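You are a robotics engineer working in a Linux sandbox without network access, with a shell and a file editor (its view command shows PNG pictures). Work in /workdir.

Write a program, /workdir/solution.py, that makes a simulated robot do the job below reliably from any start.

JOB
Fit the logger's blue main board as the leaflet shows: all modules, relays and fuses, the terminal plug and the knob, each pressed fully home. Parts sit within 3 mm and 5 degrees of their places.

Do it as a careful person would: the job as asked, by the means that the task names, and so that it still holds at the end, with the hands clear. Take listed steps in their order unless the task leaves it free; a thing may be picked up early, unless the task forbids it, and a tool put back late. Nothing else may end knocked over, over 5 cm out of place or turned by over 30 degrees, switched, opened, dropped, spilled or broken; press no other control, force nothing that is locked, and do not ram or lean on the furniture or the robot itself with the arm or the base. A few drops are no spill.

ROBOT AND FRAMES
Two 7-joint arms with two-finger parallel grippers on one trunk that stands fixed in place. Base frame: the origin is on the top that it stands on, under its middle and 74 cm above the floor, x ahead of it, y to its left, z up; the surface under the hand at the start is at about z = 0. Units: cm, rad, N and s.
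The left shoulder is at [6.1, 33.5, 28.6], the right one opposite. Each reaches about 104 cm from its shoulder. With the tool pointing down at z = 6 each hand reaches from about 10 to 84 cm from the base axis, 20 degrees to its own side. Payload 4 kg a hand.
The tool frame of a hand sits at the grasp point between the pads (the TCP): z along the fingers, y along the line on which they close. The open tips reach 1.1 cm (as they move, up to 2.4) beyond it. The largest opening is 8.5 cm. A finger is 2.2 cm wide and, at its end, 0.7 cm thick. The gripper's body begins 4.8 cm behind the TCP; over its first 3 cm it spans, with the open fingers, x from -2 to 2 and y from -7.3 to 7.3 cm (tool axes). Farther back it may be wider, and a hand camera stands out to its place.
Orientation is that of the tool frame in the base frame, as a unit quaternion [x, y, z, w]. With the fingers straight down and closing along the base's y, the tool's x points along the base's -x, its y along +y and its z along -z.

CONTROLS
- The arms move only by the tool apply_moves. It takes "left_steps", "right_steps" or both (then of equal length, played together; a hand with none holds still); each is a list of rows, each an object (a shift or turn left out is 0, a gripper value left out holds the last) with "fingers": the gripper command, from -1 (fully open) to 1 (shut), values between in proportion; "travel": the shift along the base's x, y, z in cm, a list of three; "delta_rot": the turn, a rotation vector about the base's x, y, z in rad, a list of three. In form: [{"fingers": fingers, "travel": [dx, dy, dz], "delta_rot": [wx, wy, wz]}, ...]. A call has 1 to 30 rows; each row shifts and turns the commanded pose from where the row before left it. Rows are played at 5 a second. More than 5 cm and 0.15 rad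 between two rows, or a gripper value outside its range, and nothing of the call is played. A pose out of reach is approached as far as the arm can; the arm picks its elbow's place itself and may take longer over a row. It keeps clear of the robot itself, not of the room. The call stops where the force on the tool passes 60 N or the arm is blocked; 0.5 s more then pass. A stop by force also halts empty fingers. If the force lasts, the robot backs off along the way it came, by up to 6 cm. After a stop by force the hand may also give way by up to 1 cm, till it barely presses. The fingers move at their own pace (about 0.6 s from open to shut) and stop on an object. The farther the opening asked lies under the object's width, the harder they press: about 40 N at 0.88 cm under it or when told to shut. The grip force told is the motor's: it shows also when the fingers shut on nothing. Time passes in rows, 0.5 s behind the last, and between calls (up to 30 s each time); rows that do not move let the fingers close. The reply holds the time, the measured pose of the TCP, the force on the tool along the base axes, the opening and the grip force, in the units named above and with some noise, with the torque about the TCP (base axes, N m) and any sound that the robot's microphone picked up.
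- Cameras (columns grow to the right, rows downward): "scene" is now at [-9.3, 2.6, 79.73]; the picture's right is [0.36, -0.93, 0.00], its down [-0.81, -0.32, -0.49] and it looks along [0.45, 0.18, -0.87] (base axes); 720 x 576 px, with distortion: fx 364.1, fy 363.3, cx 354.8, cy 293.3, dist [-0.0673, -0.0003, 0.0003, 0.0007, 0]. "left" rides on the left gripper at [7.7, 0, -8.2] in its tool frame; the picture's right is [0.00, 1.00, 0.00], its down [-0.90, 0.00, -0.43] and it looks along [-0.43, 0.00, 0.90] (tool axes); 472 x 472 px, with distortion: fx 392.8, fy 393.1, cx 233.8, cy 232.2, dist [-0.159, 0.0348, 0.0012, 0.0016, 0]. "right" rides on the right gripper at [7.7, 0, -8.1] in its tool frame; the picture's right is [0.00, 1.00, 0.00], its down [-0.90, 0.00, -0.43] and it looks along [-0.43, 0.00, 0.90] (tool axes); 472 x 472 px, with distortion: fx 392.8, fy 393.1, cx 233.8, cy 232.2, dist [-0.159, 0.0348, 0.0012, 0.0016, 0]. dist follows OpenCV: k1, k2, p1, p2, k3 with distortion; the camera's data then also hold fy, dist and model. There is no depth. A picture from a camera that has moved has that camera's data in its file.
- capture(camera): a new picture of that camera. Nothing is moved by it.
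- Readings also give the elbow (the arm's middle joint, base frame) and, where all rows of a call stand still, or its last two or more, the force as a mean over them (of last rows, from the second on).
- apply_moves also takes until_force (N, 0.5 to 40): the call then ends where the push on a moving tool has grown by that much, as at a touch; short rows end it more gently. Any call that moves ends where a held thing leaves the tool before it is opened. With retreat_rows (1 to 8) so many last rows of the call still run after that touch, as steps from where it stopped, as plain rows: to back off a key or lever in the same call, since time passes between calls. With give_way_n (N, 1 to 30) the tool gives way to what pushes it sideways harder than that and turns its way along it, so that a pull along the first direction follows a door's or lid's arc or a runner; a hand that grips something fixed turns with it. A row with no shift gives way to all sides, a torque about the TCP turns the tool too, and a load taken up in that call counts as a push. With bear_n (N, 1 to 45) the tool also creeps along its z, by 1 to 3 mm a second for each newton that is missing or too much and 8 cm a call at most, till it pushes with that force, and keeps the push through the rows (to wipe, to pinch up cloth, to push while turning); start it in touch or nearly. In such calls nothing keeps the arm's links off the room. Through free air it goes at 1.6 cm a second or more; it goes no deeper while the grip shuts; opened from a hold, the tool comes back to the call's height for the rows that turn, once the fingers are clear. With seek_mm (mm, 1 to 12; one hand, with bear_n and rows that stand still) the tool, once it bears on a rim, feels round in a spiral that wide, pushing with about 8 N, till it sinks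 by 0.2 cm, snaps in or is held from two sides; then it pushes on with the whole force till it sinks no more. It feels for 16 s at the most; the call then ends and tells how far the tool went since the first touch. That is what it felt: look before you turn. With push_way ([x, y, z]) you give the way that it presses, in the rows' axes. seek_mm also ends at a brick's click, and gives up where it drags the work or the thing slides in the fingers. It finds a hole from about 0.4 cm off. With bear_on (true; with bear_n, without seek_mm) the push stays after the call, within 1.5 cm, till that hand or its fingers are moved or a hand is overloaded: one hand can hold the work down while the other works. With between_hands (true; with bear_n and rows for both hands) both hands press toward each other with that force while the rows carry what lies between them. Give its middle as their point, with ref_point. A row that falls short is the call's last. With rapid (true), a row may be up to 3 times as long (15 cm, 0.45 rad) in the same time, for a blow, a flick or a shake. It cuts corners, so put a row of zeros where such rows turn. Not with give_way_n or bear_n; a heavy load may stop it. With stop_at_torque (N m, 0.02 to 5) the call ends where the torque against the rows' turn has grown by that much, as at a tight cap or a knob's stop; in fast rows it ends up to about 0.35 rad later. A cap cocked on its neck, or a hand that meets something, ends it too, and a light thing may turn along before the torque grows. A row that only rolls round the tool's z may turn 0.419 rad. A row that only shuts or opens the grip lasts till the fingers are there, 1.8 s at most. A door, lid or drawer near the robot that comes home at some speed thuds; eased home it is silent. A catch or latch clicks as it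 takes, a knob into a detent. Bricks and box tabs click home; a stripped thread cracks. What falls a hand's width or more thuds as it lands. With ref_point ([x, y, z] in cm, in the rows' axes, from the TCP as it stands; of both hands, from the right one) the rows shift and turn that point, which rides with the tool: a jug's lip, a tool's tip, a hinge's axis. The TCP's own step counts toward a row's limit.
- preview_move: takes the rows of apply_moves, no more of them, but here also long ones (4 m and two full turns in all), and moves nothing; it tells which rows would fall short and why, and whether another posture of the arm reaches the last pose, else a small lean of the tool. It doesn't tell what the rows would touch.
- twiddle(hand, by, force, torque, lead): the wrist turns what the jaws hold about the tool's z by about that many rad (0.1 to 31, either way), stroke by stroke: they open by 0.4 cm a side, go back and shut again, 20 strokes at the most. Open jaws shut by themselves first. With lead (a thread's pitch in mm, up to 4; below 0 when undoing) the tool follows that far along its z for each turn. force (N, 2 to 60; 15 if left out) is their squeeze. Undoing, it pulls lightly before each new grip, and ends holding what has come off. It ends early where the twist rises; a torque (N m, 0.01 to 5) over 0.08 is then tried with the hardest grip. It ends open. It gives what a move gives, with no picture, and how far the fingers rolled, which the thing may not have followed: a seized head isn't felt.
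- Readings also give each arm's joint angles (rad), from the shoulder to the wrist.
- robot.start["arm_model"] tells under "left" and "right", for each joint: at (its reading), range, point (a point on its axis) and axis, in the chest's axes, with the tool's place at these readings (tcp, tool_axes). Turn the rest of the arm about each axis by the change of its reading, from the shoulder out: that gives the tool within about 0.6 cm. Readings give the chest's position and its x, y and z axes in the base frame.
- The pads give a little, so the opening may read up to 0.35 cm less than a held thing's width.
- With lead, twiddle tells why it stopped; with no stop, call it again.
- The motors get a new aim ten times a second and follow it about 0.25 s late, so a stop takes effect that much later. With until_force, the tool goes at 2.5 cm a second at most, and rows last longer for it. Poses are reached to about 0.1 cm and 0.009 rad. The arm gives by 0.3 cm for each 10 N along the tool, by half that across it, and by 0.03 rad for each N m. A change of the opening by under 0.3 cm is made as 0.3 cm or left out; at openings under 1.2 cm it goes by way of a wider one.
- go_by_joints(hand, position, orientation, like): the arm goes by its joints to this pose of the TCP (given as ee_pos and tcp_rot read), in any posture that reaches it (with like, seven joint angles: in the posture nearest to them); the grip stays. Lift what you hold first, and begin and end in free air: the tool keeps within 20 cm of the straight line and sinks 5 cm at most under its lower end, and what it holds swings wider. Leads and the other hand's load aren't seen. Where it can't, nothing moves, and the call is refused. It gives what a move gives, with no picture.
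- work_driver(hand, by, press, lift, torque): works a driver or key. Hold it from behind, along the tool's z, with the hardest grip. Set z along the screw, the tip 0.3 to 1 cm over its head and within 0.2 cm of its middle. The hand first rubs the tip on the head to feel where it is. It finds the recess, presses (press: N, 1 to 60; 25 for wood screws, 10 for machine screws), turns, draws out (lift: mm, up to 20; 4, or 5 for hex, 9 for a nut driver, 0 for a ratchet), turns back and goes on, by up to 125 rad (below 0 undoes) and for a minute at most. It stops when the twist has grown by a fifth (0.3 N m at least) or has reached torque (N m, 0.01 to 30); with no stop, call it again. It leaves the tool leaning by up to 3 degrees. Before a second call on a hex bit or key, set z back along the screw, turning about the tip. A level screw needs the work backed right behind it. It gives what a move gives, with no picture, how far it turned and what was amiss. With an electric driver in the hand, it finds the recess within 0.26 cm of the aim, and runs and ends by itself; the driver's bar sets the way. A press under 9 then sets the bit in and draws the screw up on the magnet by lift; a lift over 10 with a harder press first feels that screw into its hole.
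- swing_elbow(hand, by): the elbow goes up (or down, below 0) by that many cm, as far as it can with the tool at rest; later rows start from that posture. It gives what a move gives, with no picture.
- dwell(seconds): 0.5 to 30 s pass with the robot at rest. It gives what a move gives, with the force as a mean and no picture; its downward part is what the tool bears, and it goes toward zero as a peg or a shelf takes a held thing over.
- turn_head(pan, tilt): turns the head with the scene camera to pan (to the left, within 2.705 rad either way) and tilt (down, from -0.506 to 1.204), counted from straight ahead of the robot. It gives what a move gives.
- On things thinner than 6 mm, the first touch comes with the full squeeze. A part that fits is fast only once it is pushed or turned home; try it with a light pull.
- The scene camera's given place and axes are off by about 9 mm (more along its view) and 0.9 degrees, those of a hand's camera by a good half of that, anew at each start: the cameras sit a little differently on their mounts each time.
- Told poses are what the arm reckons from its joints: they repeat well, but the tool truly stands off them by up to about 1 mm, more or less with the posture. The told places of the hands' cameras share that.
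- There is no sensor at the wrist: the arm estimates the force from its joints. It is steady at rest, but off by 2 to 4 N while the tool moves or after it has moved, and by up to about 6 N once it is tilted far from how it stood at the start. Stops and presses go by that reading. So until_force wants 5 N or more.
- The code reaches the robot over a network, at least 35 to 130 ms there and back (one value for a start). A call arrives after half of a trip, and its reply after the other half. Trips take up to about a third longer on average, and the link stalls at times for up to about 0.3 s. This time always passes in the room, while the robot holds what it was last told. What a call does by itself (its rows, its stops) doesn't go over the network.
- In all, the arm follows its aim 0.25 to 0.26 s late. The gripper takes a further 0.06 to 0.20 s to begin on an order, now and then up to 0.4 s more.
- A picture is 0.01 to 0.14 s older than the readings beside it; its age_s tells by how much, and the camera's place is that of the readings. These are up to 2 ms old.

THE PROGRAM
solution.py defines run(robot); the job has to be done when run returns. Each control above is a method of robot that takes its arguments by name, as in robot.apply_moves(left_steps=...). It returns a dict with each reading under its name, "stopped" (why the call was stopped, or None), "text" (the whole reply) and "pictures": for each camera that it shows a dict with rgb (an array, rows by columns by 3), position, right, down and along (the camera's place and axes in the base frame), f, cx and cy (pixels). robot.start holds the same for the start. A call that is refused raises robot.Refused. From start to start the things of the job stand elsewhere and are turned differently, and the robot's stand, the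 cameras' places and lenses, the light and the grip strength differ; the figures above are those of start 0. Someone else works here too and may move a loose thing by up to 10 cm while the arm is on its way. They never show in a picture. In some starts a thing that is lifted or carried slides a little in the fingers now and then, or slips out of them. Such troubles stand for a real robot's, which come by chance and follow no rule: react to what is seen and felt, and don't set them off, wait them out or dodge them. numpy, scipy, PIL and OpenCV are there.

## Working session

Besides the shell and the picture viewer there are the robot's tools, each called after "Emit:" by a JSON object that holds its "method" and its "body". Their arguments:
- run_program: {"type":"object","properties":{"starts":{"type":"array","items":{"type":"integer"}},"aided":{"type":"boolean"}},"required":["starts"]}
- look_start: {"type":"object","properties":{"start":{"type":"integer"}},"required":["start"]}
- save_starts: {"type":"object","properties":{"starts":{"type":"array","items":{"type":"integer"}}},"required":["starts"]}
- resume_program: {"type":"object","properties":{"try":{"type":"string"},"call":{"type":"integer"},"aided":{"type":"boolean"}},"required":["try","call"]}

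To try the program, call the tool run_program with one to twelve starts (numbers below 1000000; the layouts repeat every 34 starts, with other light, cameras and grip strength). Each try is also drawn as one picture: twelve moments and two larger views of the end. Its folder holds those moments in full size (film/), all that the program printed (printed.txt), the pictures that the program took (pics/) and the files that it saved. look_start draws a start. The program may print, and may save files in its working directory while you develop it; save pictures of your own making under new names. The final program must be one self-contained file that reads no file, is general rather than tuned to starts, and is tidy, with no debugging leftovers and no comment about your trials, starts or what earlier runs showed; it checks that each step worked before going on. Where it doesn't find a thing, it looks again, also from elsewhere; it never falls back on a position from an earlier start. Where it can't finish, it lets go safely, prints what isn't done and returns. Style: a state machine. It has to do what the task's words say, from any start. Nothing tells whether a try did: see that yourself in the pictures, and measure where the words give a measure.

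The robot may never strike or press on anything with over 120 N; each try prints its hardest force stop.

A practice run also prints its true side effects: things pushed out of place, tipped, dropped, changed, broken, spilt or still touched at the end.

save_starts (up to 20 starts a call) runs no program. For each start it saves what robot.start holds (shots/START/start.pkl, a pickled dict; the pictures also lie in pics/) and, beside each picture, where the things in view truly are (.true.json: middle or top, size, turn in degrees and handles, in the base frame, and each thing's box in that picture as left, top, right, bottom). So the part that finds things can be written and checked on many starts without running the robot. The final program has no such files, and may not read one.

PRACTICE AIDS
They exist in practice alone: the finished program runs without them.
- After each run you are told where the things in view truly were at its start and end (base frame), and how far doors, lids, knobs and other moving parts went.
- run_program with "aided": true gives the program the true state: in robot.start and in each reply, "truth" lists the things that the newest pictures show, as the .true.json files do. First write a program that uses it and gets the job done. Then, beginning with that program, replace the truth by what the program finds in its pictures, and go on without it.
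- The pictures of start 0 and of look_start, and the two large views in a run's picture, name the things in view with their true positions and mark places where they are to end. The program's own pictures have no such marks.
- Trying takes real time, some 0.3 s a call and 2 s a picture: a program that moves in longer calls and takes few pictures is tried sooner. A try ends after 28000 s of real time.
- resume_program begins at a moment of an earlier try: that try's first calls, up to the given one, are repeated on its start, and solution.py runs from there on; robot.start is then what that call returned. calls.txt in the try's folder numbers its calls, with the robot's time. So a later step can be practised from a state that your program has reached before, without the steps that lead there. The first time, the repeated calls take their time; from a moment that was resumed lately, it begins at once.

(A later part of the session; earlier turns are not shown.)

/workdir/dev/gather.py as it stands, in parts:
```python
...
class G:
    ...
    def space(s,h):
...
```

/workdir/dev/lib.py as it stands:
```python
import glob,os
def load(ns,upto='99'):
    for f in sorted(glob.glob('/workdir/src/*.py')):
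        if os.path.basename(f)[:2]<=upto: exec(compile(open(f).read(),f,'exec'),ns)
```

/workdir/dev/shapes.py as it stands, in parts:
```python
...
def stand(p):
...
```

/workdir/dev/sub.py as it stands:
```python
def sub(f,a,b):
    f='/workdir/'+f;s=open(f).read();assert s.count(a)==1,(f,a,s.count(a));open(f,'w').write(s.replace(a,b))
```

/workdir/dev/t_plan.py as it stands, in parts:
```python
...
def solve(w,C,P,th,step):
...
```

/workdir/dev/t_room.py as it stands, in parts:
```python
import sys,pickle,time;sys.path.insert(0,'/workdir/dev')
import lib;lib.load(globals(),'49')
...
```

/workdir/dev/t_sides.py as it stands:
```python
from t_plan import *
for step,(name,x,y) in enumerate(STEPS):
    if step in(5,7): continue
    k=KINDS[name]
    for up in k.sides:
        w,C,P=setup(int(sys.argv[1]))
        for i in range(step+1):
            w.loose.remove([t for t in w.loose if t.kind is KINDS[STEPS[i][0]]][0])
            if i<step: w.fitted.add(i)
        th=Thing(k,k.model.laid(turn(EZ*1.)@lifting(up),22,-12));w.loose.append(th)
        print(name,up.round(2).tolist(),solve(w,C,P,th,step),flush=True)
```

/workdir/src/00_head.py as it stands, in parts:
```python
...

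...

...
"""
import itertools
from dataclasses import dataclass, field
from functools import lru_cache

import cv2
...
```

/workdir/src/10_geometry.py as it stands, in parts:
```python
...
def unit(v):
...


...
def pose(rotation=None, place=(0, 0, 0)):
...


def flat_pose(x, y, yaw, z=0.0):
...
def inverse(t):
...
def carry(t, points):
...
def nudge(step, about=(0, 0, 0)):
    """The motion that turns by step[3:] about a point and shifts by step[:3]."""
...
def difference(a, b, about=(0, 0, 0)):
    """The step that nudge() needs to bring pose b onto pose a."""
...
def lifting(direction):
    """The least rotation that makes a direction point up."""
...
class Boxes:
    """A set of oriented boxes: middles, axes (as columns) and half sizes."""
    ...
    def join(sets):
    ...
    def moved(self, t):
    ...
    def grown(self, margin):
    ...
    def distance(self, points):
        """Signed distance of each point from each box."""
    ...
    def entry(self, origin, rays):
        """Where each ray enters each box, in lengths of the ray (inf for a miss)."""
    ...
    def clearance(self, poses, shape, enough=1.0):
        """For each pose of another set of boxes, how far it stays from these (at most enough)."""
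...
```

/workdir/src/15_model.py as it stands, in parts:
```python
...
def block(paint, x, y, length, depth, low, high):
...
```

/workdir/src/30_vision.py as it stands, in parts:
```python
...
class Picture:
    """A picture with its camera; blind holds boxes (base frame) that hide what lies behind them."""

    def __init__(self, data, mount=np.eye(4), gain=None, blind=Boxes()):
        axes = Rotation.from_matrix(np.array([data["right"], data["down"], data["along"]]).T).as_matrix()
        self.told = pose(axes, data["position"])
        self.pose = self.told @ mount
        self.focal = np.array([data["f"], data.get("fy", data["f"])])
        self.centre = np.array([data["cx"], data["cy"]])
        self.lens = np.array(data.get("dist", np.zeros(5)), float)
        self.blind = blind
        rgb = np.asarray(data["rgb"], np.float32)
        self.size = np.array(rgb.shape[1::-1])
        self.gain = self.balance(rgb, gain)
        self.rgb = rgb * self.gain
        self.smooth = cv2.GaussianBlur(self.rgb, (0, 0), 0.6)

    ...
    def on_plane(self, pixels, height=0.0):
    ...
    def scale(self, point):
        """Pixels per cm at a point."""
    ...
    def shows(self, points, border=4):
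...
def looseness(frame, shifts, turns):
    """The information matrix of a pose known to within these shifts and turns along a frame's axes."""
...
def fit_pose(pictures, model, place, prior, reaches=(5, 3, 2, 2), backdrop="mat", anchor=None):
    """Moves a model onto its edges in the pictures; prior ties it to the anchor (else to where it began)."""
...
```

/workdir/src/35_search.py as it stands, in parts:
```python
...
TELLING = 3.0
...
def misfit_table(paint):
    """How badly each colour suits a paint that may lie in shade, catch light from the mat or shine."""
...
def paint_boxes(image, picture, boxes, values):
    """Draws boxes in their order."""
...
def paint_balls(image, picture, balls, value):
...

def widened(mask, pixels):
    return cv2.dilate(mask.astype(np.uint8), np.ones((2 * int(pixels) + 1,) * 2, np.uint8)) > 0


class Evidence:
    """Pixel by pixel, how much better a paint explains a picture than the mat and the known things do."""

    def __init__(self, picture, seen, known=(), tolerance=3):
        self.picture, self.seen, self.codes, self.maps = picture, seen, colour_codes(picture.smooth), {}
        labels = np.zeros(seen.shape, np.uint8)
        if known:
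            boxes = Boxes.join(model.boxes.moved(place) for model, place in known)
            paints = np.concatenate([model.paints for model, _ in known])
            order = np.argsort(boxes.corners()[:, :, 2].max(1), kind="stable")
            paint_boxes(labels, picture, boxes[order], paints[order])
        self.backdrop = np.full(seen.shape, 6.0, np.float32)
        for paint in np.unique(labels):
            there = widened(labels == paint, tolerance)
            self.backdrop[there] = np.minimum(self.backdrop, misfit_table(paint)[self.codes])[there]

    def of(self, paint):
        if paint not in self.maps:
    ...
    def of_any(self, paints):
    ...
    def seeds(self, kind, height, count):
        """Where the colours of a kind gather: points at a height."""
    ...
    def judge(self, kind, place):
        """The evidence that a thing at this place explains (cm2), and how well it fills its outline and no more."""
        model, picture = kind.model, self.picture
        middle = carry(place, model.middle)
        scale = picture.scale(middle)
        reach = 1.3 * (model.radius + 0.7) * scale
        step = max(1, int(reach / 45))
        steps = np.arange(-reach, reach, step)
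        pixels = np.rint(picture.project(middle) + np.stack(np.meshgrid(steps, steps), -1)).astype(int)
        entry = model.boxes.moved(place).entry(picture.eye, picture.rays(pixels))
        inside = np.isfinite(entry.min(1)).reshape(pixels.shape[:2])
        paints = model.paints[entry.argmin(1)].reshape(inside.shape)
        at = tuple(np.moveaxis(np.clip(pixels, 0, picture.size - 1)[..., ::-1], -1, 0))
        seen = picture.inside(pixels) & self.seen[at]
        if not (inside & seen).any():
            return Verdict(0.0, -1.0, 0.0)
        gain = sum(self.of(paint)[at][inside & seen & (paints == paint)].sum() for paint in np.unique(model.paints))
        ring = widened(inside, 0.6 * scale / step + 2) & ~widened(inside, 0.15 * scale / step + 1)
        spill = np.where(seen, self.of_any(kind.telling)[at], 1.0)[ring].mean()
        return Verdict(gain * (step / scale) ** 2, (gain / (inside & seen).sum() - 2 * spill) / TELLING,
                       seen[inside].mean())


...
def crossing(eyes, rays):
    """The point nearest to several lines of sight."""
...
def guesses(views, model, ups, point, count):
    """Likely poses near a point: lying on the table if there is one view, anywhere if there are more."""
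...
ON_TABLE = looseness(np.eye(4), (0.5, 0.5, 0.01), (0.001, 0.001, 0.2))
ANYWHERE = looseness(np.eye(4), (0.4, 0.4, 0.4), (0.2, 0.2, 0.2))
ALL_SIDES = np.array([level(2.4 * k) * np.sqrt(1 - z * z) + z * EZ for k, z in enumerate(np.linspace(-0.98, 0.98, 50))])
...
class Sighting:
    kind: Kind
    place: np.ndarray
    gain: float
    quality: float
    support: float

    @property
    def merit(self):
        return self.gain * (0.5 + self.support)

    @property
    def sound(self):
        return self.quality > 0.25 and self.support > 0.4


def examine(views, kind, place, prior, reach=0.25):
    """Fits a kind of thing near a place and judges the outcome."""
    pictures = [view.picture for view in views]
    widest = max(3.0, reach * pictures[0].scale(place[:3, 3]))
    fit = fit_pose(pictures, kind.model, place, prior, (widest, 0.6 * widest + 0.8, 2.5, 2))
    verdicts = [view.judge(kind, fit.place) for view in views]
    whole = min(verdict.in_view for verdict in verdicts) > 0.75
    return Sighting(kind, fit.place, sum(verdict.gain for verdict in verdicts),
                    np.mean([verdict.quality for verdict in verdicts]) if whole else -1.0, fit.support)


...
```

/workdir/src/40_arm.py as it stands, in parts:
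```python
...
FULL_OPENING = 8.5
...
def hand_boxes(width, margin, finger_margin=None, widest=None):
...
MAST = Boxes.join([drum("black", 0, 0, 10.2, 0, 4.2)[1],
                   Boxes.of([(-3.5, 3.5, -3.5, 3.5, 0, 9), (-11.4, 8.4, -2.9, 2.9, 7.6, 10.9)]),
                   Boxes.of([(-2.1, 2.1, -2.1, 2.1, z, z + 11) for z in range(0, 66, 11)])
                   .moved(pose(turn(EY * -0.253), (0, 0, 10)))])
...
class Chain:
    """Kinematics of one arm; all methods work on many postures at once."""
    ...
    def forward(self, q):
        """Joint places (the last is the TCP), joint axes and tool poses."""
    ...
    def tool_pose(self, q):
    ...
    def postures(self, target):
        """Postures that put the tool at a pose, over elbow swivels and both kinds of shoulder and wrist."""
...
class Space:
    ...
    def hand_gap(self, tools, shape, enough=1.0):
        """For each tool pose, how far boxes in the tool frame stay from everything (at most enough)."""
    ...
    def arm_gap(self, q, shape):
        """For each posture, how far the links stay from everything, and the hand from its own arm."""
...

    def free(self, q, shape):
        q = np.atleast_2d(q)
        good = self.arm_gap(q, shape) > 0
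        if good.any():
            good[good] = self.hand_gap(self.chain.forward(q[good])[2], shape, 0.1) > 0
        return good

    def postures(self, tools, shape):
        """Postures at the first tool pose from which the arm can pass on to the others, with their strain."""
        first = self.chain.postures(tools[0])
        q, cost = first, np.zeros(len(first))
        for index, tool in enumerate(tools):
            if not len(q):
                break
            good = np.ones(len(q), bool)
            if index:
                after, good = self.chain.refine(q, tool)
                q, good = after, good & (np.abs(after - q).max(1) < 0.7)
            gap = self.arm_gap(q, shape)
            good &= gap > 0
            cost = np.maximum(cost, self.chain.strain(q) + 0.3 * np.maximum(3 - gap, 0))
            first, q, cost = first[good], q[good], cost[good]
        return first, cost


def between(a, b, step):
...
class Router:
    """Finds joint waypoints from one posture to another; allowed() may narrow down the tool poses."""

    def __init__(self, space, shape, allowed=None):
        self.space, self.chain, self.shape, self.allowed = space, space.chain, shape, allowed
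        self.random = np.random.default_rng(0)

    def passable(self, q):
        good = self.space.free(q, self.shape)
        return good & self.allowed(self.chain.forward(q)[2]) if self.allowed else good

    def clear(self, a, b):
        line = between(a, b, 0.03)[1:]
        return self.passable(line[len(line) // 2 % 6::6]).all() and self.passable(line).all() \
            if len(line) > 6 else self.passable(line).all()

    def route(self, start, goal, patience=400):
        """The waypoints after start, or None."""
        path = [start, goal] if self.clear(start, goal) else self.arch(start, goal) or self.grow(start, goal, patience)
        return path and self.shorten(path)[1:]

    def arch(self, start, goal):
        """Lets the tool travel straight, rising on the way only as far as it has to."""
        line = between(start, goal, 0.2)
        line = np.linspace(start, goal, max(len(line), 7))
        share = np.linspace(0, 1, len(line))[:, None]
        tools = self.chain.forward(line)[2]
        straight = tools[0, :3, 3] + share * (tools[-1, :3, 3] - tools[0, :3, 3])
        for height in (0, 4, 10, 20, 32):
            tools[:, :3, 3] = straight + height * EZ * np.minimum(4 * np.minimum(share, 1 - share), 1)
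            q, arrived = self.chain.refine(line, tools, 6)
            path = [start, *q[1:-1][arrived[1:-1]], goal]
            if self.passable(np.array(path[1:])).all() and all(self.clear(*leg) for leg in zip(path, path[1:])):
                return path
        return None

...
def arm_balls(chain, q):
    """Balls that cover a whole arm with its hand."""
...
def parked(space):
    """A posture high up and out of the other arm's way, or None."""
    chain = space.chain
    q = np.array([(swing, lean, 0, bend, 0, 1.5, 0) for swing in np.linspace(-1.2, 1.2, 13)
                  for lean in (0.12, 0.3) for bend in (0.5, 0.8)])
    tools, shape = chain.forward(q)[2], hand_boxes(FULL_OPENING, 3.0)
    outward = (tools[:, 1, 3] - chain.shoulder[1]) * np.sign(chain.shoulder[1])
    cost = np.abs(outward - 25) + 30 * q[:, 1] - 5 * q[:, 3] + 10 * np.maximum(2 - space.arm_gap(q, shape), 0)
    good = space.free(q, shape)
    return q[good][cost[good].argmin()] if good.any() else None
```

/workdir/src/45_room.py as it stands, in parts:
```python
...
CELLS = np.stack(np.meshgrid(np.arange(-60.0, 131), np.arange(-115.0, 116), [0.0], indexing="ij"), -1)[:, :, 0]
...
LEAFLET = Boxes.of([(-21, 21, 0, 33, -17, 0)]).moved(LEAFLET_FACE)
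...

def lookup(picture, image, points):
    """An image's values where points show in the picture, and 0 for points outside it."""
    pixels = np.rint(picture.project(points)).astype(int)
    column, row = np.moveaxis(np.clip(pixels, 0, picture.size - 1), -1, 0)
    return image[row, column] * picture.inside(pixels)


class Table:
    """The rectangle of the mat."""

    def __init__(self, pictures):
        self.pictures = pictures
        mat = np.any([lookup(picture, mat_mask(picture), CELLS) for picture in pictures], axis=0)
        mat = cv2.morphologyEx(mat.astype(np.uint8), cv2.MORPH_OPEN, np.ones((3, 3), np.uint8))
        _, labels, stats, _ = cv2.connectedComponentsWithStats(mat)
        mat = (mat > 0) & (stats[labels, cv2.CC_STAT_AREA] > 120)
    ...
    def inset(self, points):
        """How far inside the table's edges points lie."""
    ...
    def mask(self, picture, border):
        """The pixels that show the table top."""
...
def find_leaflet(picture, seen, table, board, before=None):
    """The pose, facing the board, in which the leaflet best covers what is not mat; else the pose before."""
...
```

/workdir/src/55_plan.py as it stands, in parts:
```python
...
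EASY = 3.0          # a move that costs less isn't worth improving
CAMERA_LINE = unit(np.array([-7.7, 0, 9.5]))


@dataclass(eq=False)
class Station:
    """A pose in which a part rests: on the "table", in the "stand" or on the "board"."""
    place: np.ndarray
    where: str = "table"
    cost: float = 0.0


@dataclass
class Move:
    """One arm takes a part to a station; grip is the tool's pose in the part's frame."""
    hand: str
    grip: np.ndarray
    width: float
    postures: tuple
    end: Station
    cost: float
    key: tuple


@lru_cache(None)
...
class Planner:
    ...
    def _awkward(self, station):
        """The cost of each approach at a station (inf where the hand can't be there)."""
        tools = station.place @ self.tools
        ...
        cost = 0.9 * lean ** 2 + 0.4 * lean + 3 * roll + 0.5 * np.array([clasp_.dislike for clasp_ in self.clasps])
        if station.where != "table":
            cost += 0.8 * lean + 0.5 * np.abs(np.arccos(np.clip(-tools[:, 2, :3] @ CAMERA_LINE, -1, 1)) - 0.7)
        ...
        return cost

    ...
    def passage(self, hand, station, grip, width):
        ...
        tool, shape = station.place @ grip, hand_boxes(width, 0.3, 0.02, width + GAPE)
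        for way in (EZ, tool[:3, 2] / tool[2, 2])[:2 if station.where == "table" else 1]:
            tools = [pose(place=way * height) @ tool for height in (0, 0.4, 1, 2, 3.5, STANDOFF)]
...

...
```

```bash
cd /workdir; python3 - <<'E'
import sys;sys.path.insert(0,'/workdir/dev')
from sub import sub
sub('src/00_head.py','import itertools\nfrom dataclasses import dataclass, field\n','import copy\nimport itertools\nfrom dataclasses import dataclass\n')
sub('src/30_vision.py','''    """A picture with its camera; blind holds boxes (base frame) that hide what lies behind them."""

    def __init__(self, data, mount=np.eye(4), gain=None, blind=Boxes()):''','''    """A picture with its camera; blind (boxes) and limbs (balls) hide what lies behind them."""

    def __init__(self, data, mount=np.eye(4), gain=None, blind=Boxes(), limbs=()):''')
sub('src/30_vision.py','''        self.blind = blind
''','''        self.blind, self.limbs = blind, limbs
''')
sub('src/30_vision.py','''    @property
    def eye(self):''','''    def behind(self, *boxes):
        """The same picture with more of it hidden."""
        other = copy.copy(self)
        other.blind = Boxes.join([self.blind, *boxes])
        return other

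    @property
    def eye(self):''')
open('/workdir/src/30_vision.py','a').write('''

def calibrate(pictures, board, board_prior):
    """The mount of a camera and the pose of the board that agree best with the pictures; sets their poses."""
    mount, anchor = inverse(pictures[0].told) @ pictures[0].pose, board
    mount_prior = looseness(np.eye(4), (0.8, 0.8, 1.5), (0.015, 0.015, 0.015))
    arm_noise = np.diag(np.r_[0.05, 0.05, 0.05, 0.002, 0.002, 0.002] ** 2)
    middle = carry(board, BOARD.middle)
    sights = [(inverse(picture.pose) @ picture.board.place, picture.board.information) for picture in pictures]
    for _ in range(3):
        normal = np.block([[mount_prior, np.zeros((6, 6))], [np.zeros((6, 6)), board_prior]])
        pull = normal @ np.r_[difference(np.eye(4), mount), difference(anchor, board, middle)]
        for picture, (sight, information) in zip(pictures, sights):
            camera = picture.told @ mount
            rows = np.c_[np.kron(np.eye(2), camera[:3, :3]), -np.eye(6)]
            rows[:3, 3:6] = np.cross(camera[:3, :3].T, middle - camera[:3, 3]).T
            weight = np.linalg.inv(np.linalg.inv(information + np.eye(6)) + arm_noise)
            normal += rows.T @ weight @ rows
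            pull += rows.T @ weight @ difference(board, camera @ sight, middle)
        step = np.linalg.solve(normal, pull)
        mount, board = mount @ nudge(step[:6]), nudge(step[6:], middle) @ board
    return mount, board
''')
sub('src/30_vision.py','''def calibrate(pictures, board, board_prior):
    """The mount of a camera and the pose of the board that agree best with the pictures; sets their poses."""
    mount, anchor = inverse(pictures[0].told) @ pictures[0].pose, board
''','''def calibrate(pictures, fits, board, board_prior):
    """The mount of a camera and the pose of the board that agree best with its fits in the pictures."""
    mount, anchor = np.eye(4), board
''')
sub('src/30_vision.py','''    sights = [(inverse(picture.pose) @ picture.board.place, picture.board.information) for picture in pictures]
''','')
sub('src/30_vision.py','for picture, (sight, information) in zip(pictures, sights):','for picture, fit in zip(pictures, fits):')
sub('src/30_vision.py','np.linalg.inv(information + np.eye(6))','np.linalg.inv(fit.information + np.eye(6))')
sub('src/30_vision.py','difference(board, camera @ sight, middle)','difference(board, camera @ inverse(picture.pose) @ fit.place, middle)')

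sub('src/35_search.py','''    def __init__(self, picture, seen, known=(), tolerance=3):''','''    def __init__(self, picture, seen, known=()):''')
sub('src/35_search.py','''            boxes = Boxes.join(model.boxes.moved(place) for model, place in known)
            paints = np.concatenate([model.paints for model, _ in known])
''','''            boxes = Boxes.join(thing.kind.model.boxes.moved(thing.place) for thing in known)
            paints = np.concatenate([thing.kind.model.paints for thing in known])
''')
sub('src/35_search.py','''        for paint in np.unique(labels):
            there = widened(labels == paint, tolerance)
            self.backdrop[there] = np.minimum(self.backdrop, misfit_table(paint)[self.codes])[there]
''','''        for paint in np.unique(labels):
            there = widened(labels == paint, 2 + 0.15 * picture.scale(picture.on_plane(picture.centre)[0]))
            self.backdrop[there] = np.minimum(self.backdrop[there], misfit_table(paint)[self.codes[there]])
        self.strange = np.clip(self.backdrop - 2.5, 0, TELLING) * seen
''')
sub('src/35_search.py','''        spill = np.where(seen, self.of_any(kind.telling)[at], 1.0)[ring].mean()''','''        spill = np.where(seen, self.strange[at], 0.5)[ring].mean()''')
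sub('src/35_search.py','''@dataclass
class Sighting:
    kind: Kind
    place: np.ndarray
    gain: float
    quality: float
    support: float

    @property
    def merit(self):
        return self.gain * (0.5 + self.support)

    @property
    def sound(self):
        return self.quality > 0.25 and self.support > 0.4
''','''@dataclass
class Sighting:
    kind: Kind
    fit: Fit
    gain: float
    quality: float

    @property
    def place(self):
        return self.fit.place

    @property
    def merit(self):
        return self.gain * (0.5 + self.fit.support)

    @property
    def score(self):
        """How well colours and edges agree with the model, up to 1."""
        return min((self.quality + self.fit.support) / 2, self.quality + 0.25)
''')
s=open('/workdir/src/35_search.py').read();i=s.index('def examine(')
open('/workdir/src/35_search.py','w').write(s[:i]+'''def examine(views, kind, place, prior, reach=0.25, backdrop="mat"):
    """Fits a kind of thing near a place and judges the outcome."""
    pictures = [view.picture for view in views]
    widest = max(3.0, reach * pictures[0].scale(place[:3, 3]))
    fit = fit_pose(pictures, kind.model, place, prior, (widest, 0.6 * widest + 0.8, 2.5, 2), backdrop)
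    verdicts = [view.judge(kind, fit.place) for view in views]
    whole = max(verdict.in_view for verdict in verdicts) > 0.6
    quality = np.average([verdict.quality for verdict in verdicts], weights=[v.in_view + 1e-6 for v in verdicts])
    return Sighting(kind, fit, sum(verdict.gain for verdict in verdicts), quality if whole else -1.0)


def search(views, kind, point, prior, reach=0.25):
    """The best sighting of a kind near a point, resting on the table (one view) or in any pose (more views)."""
    ups, count = (kind.sides, 4) if len(views) == 1 else ([*kind.sides, *ALL_SIDES], 6)
    found = [examine(views, kind, place, prior, reach) for place in guesses(views, kind.model, ups, point, count)]
    return max(found, key=lambda seen: seen.merit)


def differing(model, places, eye, cells=48):
    """Points round a model, the area that each stands for, and the paints seen there for each of its places."""
    middle = carry(places[0], model.middle)
    steps = np.linspace(-model.radius, model.radius, cells)
    points = middle + np.stack(np.meshgrid(steps, steps, [0]), -1).reshape(-1, 3) @ lifting(unit(eye - middle))
    entries = [model.boxes.moved(place).entry(eye, points - eye) for place in places]
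    paints = [np.where(np.isfinite(entry.min(1)), model.paints[entry.argmin(1)], -1) for entry in entries]
    return points, (steps[1] - steps[0]) ** 2, paints


def telling_apart(kind, place, eye):
    """How different a thing and its double look from a point."""
    _, area, (own, other) = differing(kind.model, (place, place @ kind.double), eye)
    return area * np.linalg.norm(PALETTE[own.clip(0)] - PALETTE[other.clip(0)], axis=1).clip(0, 120).sum() / 120


def preference(view, model, places):
    """How much better a view's colours suit the first of two places than the second, where they differ (cm2)."""
    picture = view.picture
    points, area, paints = differing(model, places, picture.eye, 120)
    telling = (paints[0] != paints[1]) & lookup(picture, view.seen, points) & picture.shows(points)
    codes, backdrop = (lookup(picture, image, points[telling]) for image in (view.codes, view.backdrop))
    misfits = [np.array([misfit_table(paint)[code] if paint >= 0 else behind
                         for paint, code, behind in zip(shown[telling], codes, backdrop)]) for shown in paints]
    return area * np.clip(misfits[1] - misfits[0], -TELLING, TELLING).sum()
''')
s=open('/workdir/src/45_room.py').read();i=s.index('def lookup');j=s.index('class Table')
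open('/workdir/src/45_room.py','w').write(s[:i]+s[j:]);lk=s[i:j]
sub('src/35_search.py','def widened(',lk+'def widened(')

s=open('/workdir/src/40_arm.py').read()
i=s.index('    def free(self');j=s.index('    def postures(self, tools, shape)')
s=s[:i]+'''    def gap(self, q, shape):
        """For each posture, the least gap of hand and links (at most 1)."""
        return np.minimum(self.arm_gap(q, shape) + 0.7, self.hand_gap(self.chain.forward(q)[2], shape))

'''+s[j:]
open('/workdir/src/40_arm.py','w').write(s)
sub('src/40_arm.py','''    """Finds joint waypoints from one posture to another; allowed() may narrow down the tool poses."""

    def __init__(self, space, shape, allowed=None):
        self.space, self.chain, self.shape, self.allowed = space, space.chain, shape, allowed
        self.random = np.random.default_rng(0)

    def passable(self, q):
        good = self.space.free(q, self.shape)
        return good & self.allowed(self.chain.forward(q)[2]) if self.allowed else good
''','''    """Finds joint waypoints from one posture to another, with the TCP under a ceiling."""

    ROOM = 0.8

    def __init__(self, space, shape, start, goal, ceiling=np.inf):
        self.space, self.chain, self.shape, self.ceiling = space, space.chain, shape, ceiling
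        self.ends = np.array([start, goal])
        self.wanting = np.maximum(self.ROOM + 0.1 - space.gap(self.ends, shape), 0)
        self.random = np.random.default_rng(0)

    def passable(self, q):
        """Postures need room all round, but near either end no more than that end has."""
        nearness = 1.3 - np.abs(q[:, None] - self.ends).max(2) / (0.2 + 0.1 * self.wanting)
        needed = self.ROOM - (self.wanting * nearness.clip(0, 1)).max(1)
        return (self.space.gap(q, self.shape) > needed) & (self.chain.forward(q)[2][:, 2, 3] < self.ceiling)
''')
sub('src/40_arm.py','''    def route(self, start, goal, patience=400):
        """The waypoints after start, or None."""
''','''    def route(self, patience=400):
        """The waypoints after the start, or None."""
        start, goal = self.ends
''')
sub('src/40_arm.py','good = space.free(q, shape)\n    return q[good]','good = space.gap(q, shape) > 0.7\n    return q[good]')
sub('src/40_arm.py','for height in (0, 4, 10, 20, 32):','for height in (0, 2, 5, 10, 20, 32):')
E
cat > src/50_world.py <<'E'
# ---------------------------------------------------------------------------- what is where

TABLE_TOP = Boxes.of([(-200, 200, -200, 200, -20, 0)])
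STAND_SLOTS = [flat_pose(0, y, 0, 0.56) for y in (-2, 2)]
SURE, LIKELY = 0.58, 0.4    # scores of sightings


@dataclass(eq=False)
class Station:
    """A pose in which a part rests: on the "table", "propped" up, in the "stand" or in the "board"."""
    place: np.ndarray
    where: str = "table"
    cost: float = 0.0


@dataclass(eq=False)
class Thing:
    """A thing at a place; checked once close views have told how it lies and which way round."""
    kind: Kind
    place: np.ndarray
    where: str = "table"
    checked: bool = False

    @property
    def middle(self):
        return carry(self.place, self.kind.model.middle)

    @property
    def solid(self):
        return self.kind.model.solid.moved(self.place)

    def overlaps(self, other, depth):
        return self.solid.clearance(np.eye(4)[None], other.solid)[0] < -depth


def resting(kind, place):
    """The nearest pose in which a thing rests on the table, if it is near enough to be that; else None."""
    up, middle = place[2, :3], carry(place, kind.model.middle)
    side = max((twin[:3, :3] @ side for side in kind.sides for twin in kind.twins), key=lambda side: side @ up)
    laid = kind.model.laid(lifting(place[:3, :3] @ side) @ place[:3, :3], *middle[:2])
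    slant, lift = np.arccos(min(side @ up, 1)), middle[2] - carry(laid, kind.model.middle)[2]
    return laid if slant < 0.04 + 0.12 / kind.model.radius and abs(lift) < 0.22 else None


class World:
    """The room, the board with the steps that are fitted, the loose things, and where looking may pay."""

    def __init__(self):
        self.table = self.leaflet = self.board = None
        self.walls, self.loose, self.fitted = Boxes(), [], set()
        self.interest = np.zeros(CELLS.shape[:2], np.float32)

    def seat(self, step):
        name, x, y = STEPS[step]
        return self.board @ flat_pose(x, y, 0, KINDS[name].home)

    def assembly(self):
        """The board and what is fitted on it."""
        board = [] if self.board is None else [Thing(BOARD_KIND, self.board)]
        return board + [Thing(KINDS[STEPS[step][0]], self.seat(step)) for step in sorted(self.fitted)]

    def things(self, without=None):
        return self.assembly() + [thing for thing in self.loose if thing is not without]

    def of_kind(self, kind):
        return [thing for thing in self.loose if thing.kind is kind]

    def wanted(self):
        """The kinds that should lie about, each as many times as it should."""
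        return [KINDS["stand"], *(KINDS[name] for step, (name, _, _) in enumerate(STEPS) if step not in self.fitted)]

    def missing(self):
        return [kind for kind in dict.fromkeys(self.wanted()) if len(self.of_kind(kind)) < self.wanted().count(kind)]

    def leaflet_box(self, margin):
        return Boxes() if self.leaflet is None else LEAFLET.moved(self.leaflet).grown(margin)

    def obstacles(self, without=None):
        return Boxes.join([TABLE_TOP, MAST, self.walls, self.leaflet_box(1.0),
                           *(thing.solid for thing in self.things(without))])

    def goals(self, step):
        return [Station(self.seat(step) @ twin, "board") for twin in KINDS[STEPS[step][0]].twins]

    def slots(self, kind):
        """Where a fuse can stand upright."""
        return [Station(stand.place @ slot @ twin, "stand") for stand in self.of_kind(KINDS["stand"])[-1:]
                for slot in STAND_SLOTS for twin in kind.twins if kind in FUSES]

    def seen(self, picture, leaflet=True):
        """The pixels that show the table top or things on it."""
        hidden = np.zeros(picture.size[::-1], np.uint8)
        paint_boxes(hidden, picture, Boxes.join([picture.blind, self.leaflet_box(0.3) if leaflet else Boxes()]), 1)
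        paint_balls(hidden, picture, picture.limbs, 1)
        return (hidden == 0) & self.table.mask(picture, 1.0)

    def evidence(self, picture, without=None):
        return Evidence(picture, self.seen(picture), self.things(without))

    def place_leaflet(self, picture, before=None):
        seen = self.seen(picture.behind(BOARD.hull.grown(0.7).moved(self.board)), leaflet=False)
        self.leaflet = find_leaflet(picture, seen, self.table, self.board, before)

    def place_board(self, picture):
        """Looks for the board all over a picture; returns the sighting if it is there."""
        evidence = Evidence(picture, self.seen(picture, leaflet=False))
        found = [search([evidence], BOARD_KIND, point, ON_TABLE) for point in evidence.seeds(BOARD_KIND, DECK, 2)]
        best = max(found, key=lambda sighting: sighting.merit, default=None)
        if best is None or best.gain < 300:
            return None
        self.board = best.place
        return best

    def note_spots(self, pictures):
        """Makes what the head camera can't explain worth a look, and in a lesser way what it can't see."""
        views = [self.evidence(picture) for picture in pictures]
        strange = np.max([lookup(view.picture, cv2.erode(view.strange, np.ones((2, 2), np.uint8)), CELLS + 0.7 * EZ)
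                          for view in views], axis=0)
        hidden = ~np.any([lookup(view.picture, view.seen, CELLS) for view in views], axis=0)
        near = np.linalg.norm(CELLS - self.board[:3, 3], axis=2) < 52
        free = Boxes.join([MAST, self.leaflet_box(0.5)]).distance(CELLS).min(1).reshape(hidden.shape) > 0
        self.interest = ((strange.clip(0, 1) * (0.1 + near) + 0.02 * hidden * near + 0.001 + 0.002 * near)
                         * free * (self.table.inset(CELLS) > 3)).astype(np.float32)

    def hint(self, point, reach):
        self.interest += 0.1 * (np.linalg.norm((CELLS - point)[..., :2], axis=2) < reach)

    def best_spot(self, least):
        """The point of the table most worth a look, unless none is worth the least."""
        worth = cv2.GaussianBlur(self.interest, (0, 0), 6) * 226
        return CELLS[np.unravel_index(worth.argmax(), worth.shape)] if worth.max() > least else None

    def tick_off(self, point, picture=None):
        self.interest[np.linalg.norm(CELLS - point, axis=2) < 9] *= 0.3
        if picture is not None:
            inner = cv2.erode(self.seen(picture).astype(np.uint8), np.ones((41, 41), np.uint8), borderValue=0)
            self.interest[(lookup(picture, inner, CELLS) > 0) & (np.linalg.norm(CELLS - picture.eye, axis=2) < 45)] = 0

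    def forget(self, thing):
        if thing in self.loose:
            self.loose.remove(thing)

    def plain(self, picture, point):
        """Whether a picture looks down on a point from near enough to judge what lies there."""
        way = picture.eye - point
        return np.linalg.norm(way) < 48 and unit(way)[2] > 0.55 and picture.shows(point, 8)[0]

    def observe(self, picture, busy=None):
        """Confirms or forgets the loose things in a picture, but for a busy one, and adds new ones."""
        bare = Evidence(picture, self.seen(picture), self.assembly())
        for thing in [thing for thing in self.loose if thing is not busy and self.plain(picture, thing.middle)]:
            if bare.judge(thing.kind, thing.place).in_view > 0.95:
                sighting = examine([bare], thing.kind, thing.place, ON_TABLE)
                if sighting.quality < 0:
                    self.forget(thing)
                    self.hint(thing.middle, 11)
                elif sighting.score > SURE and not thing.checked:
                    thing.place = sighting.place
        evidence, board = self.evidence(picture), BOARD.hull.moved(self.board)
        found = [search([evidence], kind, point, ON_TABLE) for kind in dict.fromkeys(self.wanted())
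                 for point in evidence.seeds(kind, 0.8, 3) if self.plain(picture, point) and board.distance(point) > 0]
        for sighting in sorted(found, key=lambda sighting: -sighting.merit):
            thing = Thing(sighting.kind, sighting.place)
            if sighting.score > SURE and not any(thing.overlaps(other, 0.25) for other in self.things()):
                self.loose.append(thing)

    def measure(self, part, pictures):
        """Fits a part freely in several pictures; returns the sighting, and its lead over the part's double."""
        kind, views = part.kind, [self.evidence(picture, part) for picture in pictures]
        sighting = examine(views, kind, part.place, ANYWHERE)
        if sighting.score < 0.7:
            points = [min(view.seeds(kind, part.middle[2], 3), key=lambda point: np.linalg.norm(point - part.middle),
                          default=part.middle) for view in views]
            eyes = np.array([picture.eye for picture in pictures])
            other = search(views, kind, crossing(eyes, unit(points - eyes)), ANYWHERE)
            sighting = max(sighting, other, key=lambda sighting: sighting.merit)
        if kind.double is None:
            return sighting, np.inf
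        double = examine(views, kind, sighting.place @ kind.double, ANYWHERE)
        lead = sum(preference(view, kind.model, (sighting.place, double.place)) for view in views)
        return (sighting, lead) if lead > 0 else (double, -lead)
E
python3 - <<'E'
import sys;sys.path.insert(0,'/workdir/dev')
from sub import sub
sub('src/55_plan.py','''@dataclass(eq=False)
class Station:
    """A pose in which a part rests: on the "table", in the "stand" or on the "board"."""
    place: np.ndarray
    where: str = "table"
    cost: float = 0.0


''','')
sub('src/55_plan.py','''        if station.where != "table":''','''        if station.where in SOCKETS:''')
sub('src/55_plan.py','''[:2 if station.where == "table" else 1]''','''[:1 if station.where in SOCKETS else 2]''')
sub('src/55_plan.py','''CAMERA_LINE =''','''SOCKETS = ("stand", "board")
CAMERA_LINE =''')
E
cat > src/60_rig.py <<'E'
# ---------------------------------------------------------------------------- the robot

HANDS = ("left", "right")
OTHER = {"left": "right", "right": "left"}
DOWN = [0.0, 0.0, -1.0]


class Setback(Exception):
    """A move or a check did not come out as it should."""


class Dropped(Setback):
    """The part has left the fingers."""


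class Rig:
    """The robot's controls, with its latest readings and the calibrated mounts of its cameras."""

    def __init__(self, robot):
        self.robot, self.reply, self.snapped = robot, robot.start, False
        chest = np.array(robot.start["chest position"])
        self.chains = {hand: Chain(robot.start["arm_model"][hand], chest) for hand in HANDS}
        self.mounts = {camera: np.eye(4) for camera in (*HANDS, "scene")}
        self.gains = dict.fromkeys(self.mounts)
        self.cameras = {hand: inverse(self.tool(hand)) @ Picture(robot.start["pictures"][hand]).told for hand in HANDS}

    def call(self, control, **arguments):
        try:
            self.reply = getattr(self.robot, control)(**arguments)
        except self.robot.Refused as refusal:
            raise Setback(f"{control} was refused: {refusal}") from None
        self.snapped |= "snap" in str(self.reply.get("heard"))
        stopped = self.reply["stopped"]
        if stopped and "left the tool" in stopped:
            raise Dropped(stopped)
        return stopped

    def posture(self, hand):
        return np.array(self.reply[hand + "_joint angles"])

    def tool(self, hand):
        return pose(Rotation.from_quat(self.reply[hand + "_tcp_rot"]).as_matrix(), self.reply[hand + "_ee_pos"])

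    def width(self, hand):
        return float(np.clip(self.reply[hand + "_width"], 0, FULL_OPENING))

    def push(self, hand):
        """How hard the tool is pressed upward."""
        return self.reply[hand + "_contact_force"][2]

    def picture(self, camera):
        hands = [hand_boxes(self.width(hand), 0.15)[:8] if hand == camera else hand_boxes(self.width(hand), 1.0)
                 for hand in HANDS]
        blind = Boxes.join([MAST.grown(0.3), *(boxes.moved(self.tool(hand)) for hand, boxes in zip(HANDS, hands))])
        limbs = np.vstack([arm_balls(self.chains[hand], self.posture(hand))[:-2] for hand in HANDS]) + (0, 0, 0, 0.4)
        data = self.robot.capture(camera=camera)["pictures"][camera]
        picture = Picture(data, self.mounts[camera], self.gains[camera], blind, limbs)
        self.gains[camera] = picture.gain
        return picture

    def turn_head(self, pan):
        self.call("turn_head", pan=float(pan), tilt=1.1)

    def rows(self, hand, rows, **options):
        return self.call("apply_moves", **{hand + "_steps": rows}, **options)

    def open(self, hand, width):
        """Sets the fingers; a width of 0 shuts them with full force."""
        if width == 0 or abs(width - self.width(hand)) > 0.25:
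            self.rows(hand, [{"fingers": float(np.clip(1 - 2 * width / FULL_OPENING, -1, 1))}])

    def glide(self, hand, target, step=1.5, **options):
        """Moves the tool straight to a pose; tells why it stopped, if it did."""
        tool = self.tool(hand)
        shift, swing = np.split(difference(target, tool, tool[:3, 3]), 2)
        count = int(np.clip(np.ceil(max(np.linalg.norm(shift) / step, np.linalg.norm(swing) / 0.08)), 1, 30))
        return self.rows(hand, [{"travel": (shift / count).tolist(), "delta_rot": (swing / count).tolist()}] * count,
                         **options)

    def ease_off(self, hand, free_push):
        """Takes the load off a tool that presses down."""
        for _ in range(3):
            load = self.push(hand) - free_push
            if load > 5:
                self.rows(hand, [{"travel": [0.0, 0.0, min(load / 35, 1.5)]}])

    def follow(self, hand, waypoints):
        for waypoint in waypoints:
            for q in between(self.posture(hand), waypoint, 1.0)[1:]:
                tool = self.chains[hand].tool_pose(q)
                stopped = self.call("go_by_joints", hand=hand, position=tool[:3, 3].tolist(), like=q.tolist(),
                                    orientation=Rotation.from_matrix(tool[:3, :3]).as_quat().tolist())
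                if stopped:
                    raise Setback(stopped)
                if np.abs(self.posture(hand) - q).max() > 0.25:
                    raise Setback("the arm took another posture than planned")
E
```

```text
(no output)
```

```bash
cd /workdir; wc -l src/*; python3 -c "
import sys;sys.path.insert(0,'dev')
import lib;lib.load(globals());print('ok',[k for k in ('Rig','World','Planner','calibrate','preference','lookup') if k in globals()])"
```

```text
   20 src/00_head.py
  156 src/10_geometry.py
   69 src/15_model.py
  155 src/20_things.py
  205 src/30_vision.py
  263 src/35_search.py
  322 src/40_arm.py
   77 src/45_room.py
  181 src/50_world.py
  193 src/55_plan.py
   96 src/60_rig.py
 1737 total
ok ['Rig', 'World', 'Planner', 'calibrate', 'preference', 'lookup']
```

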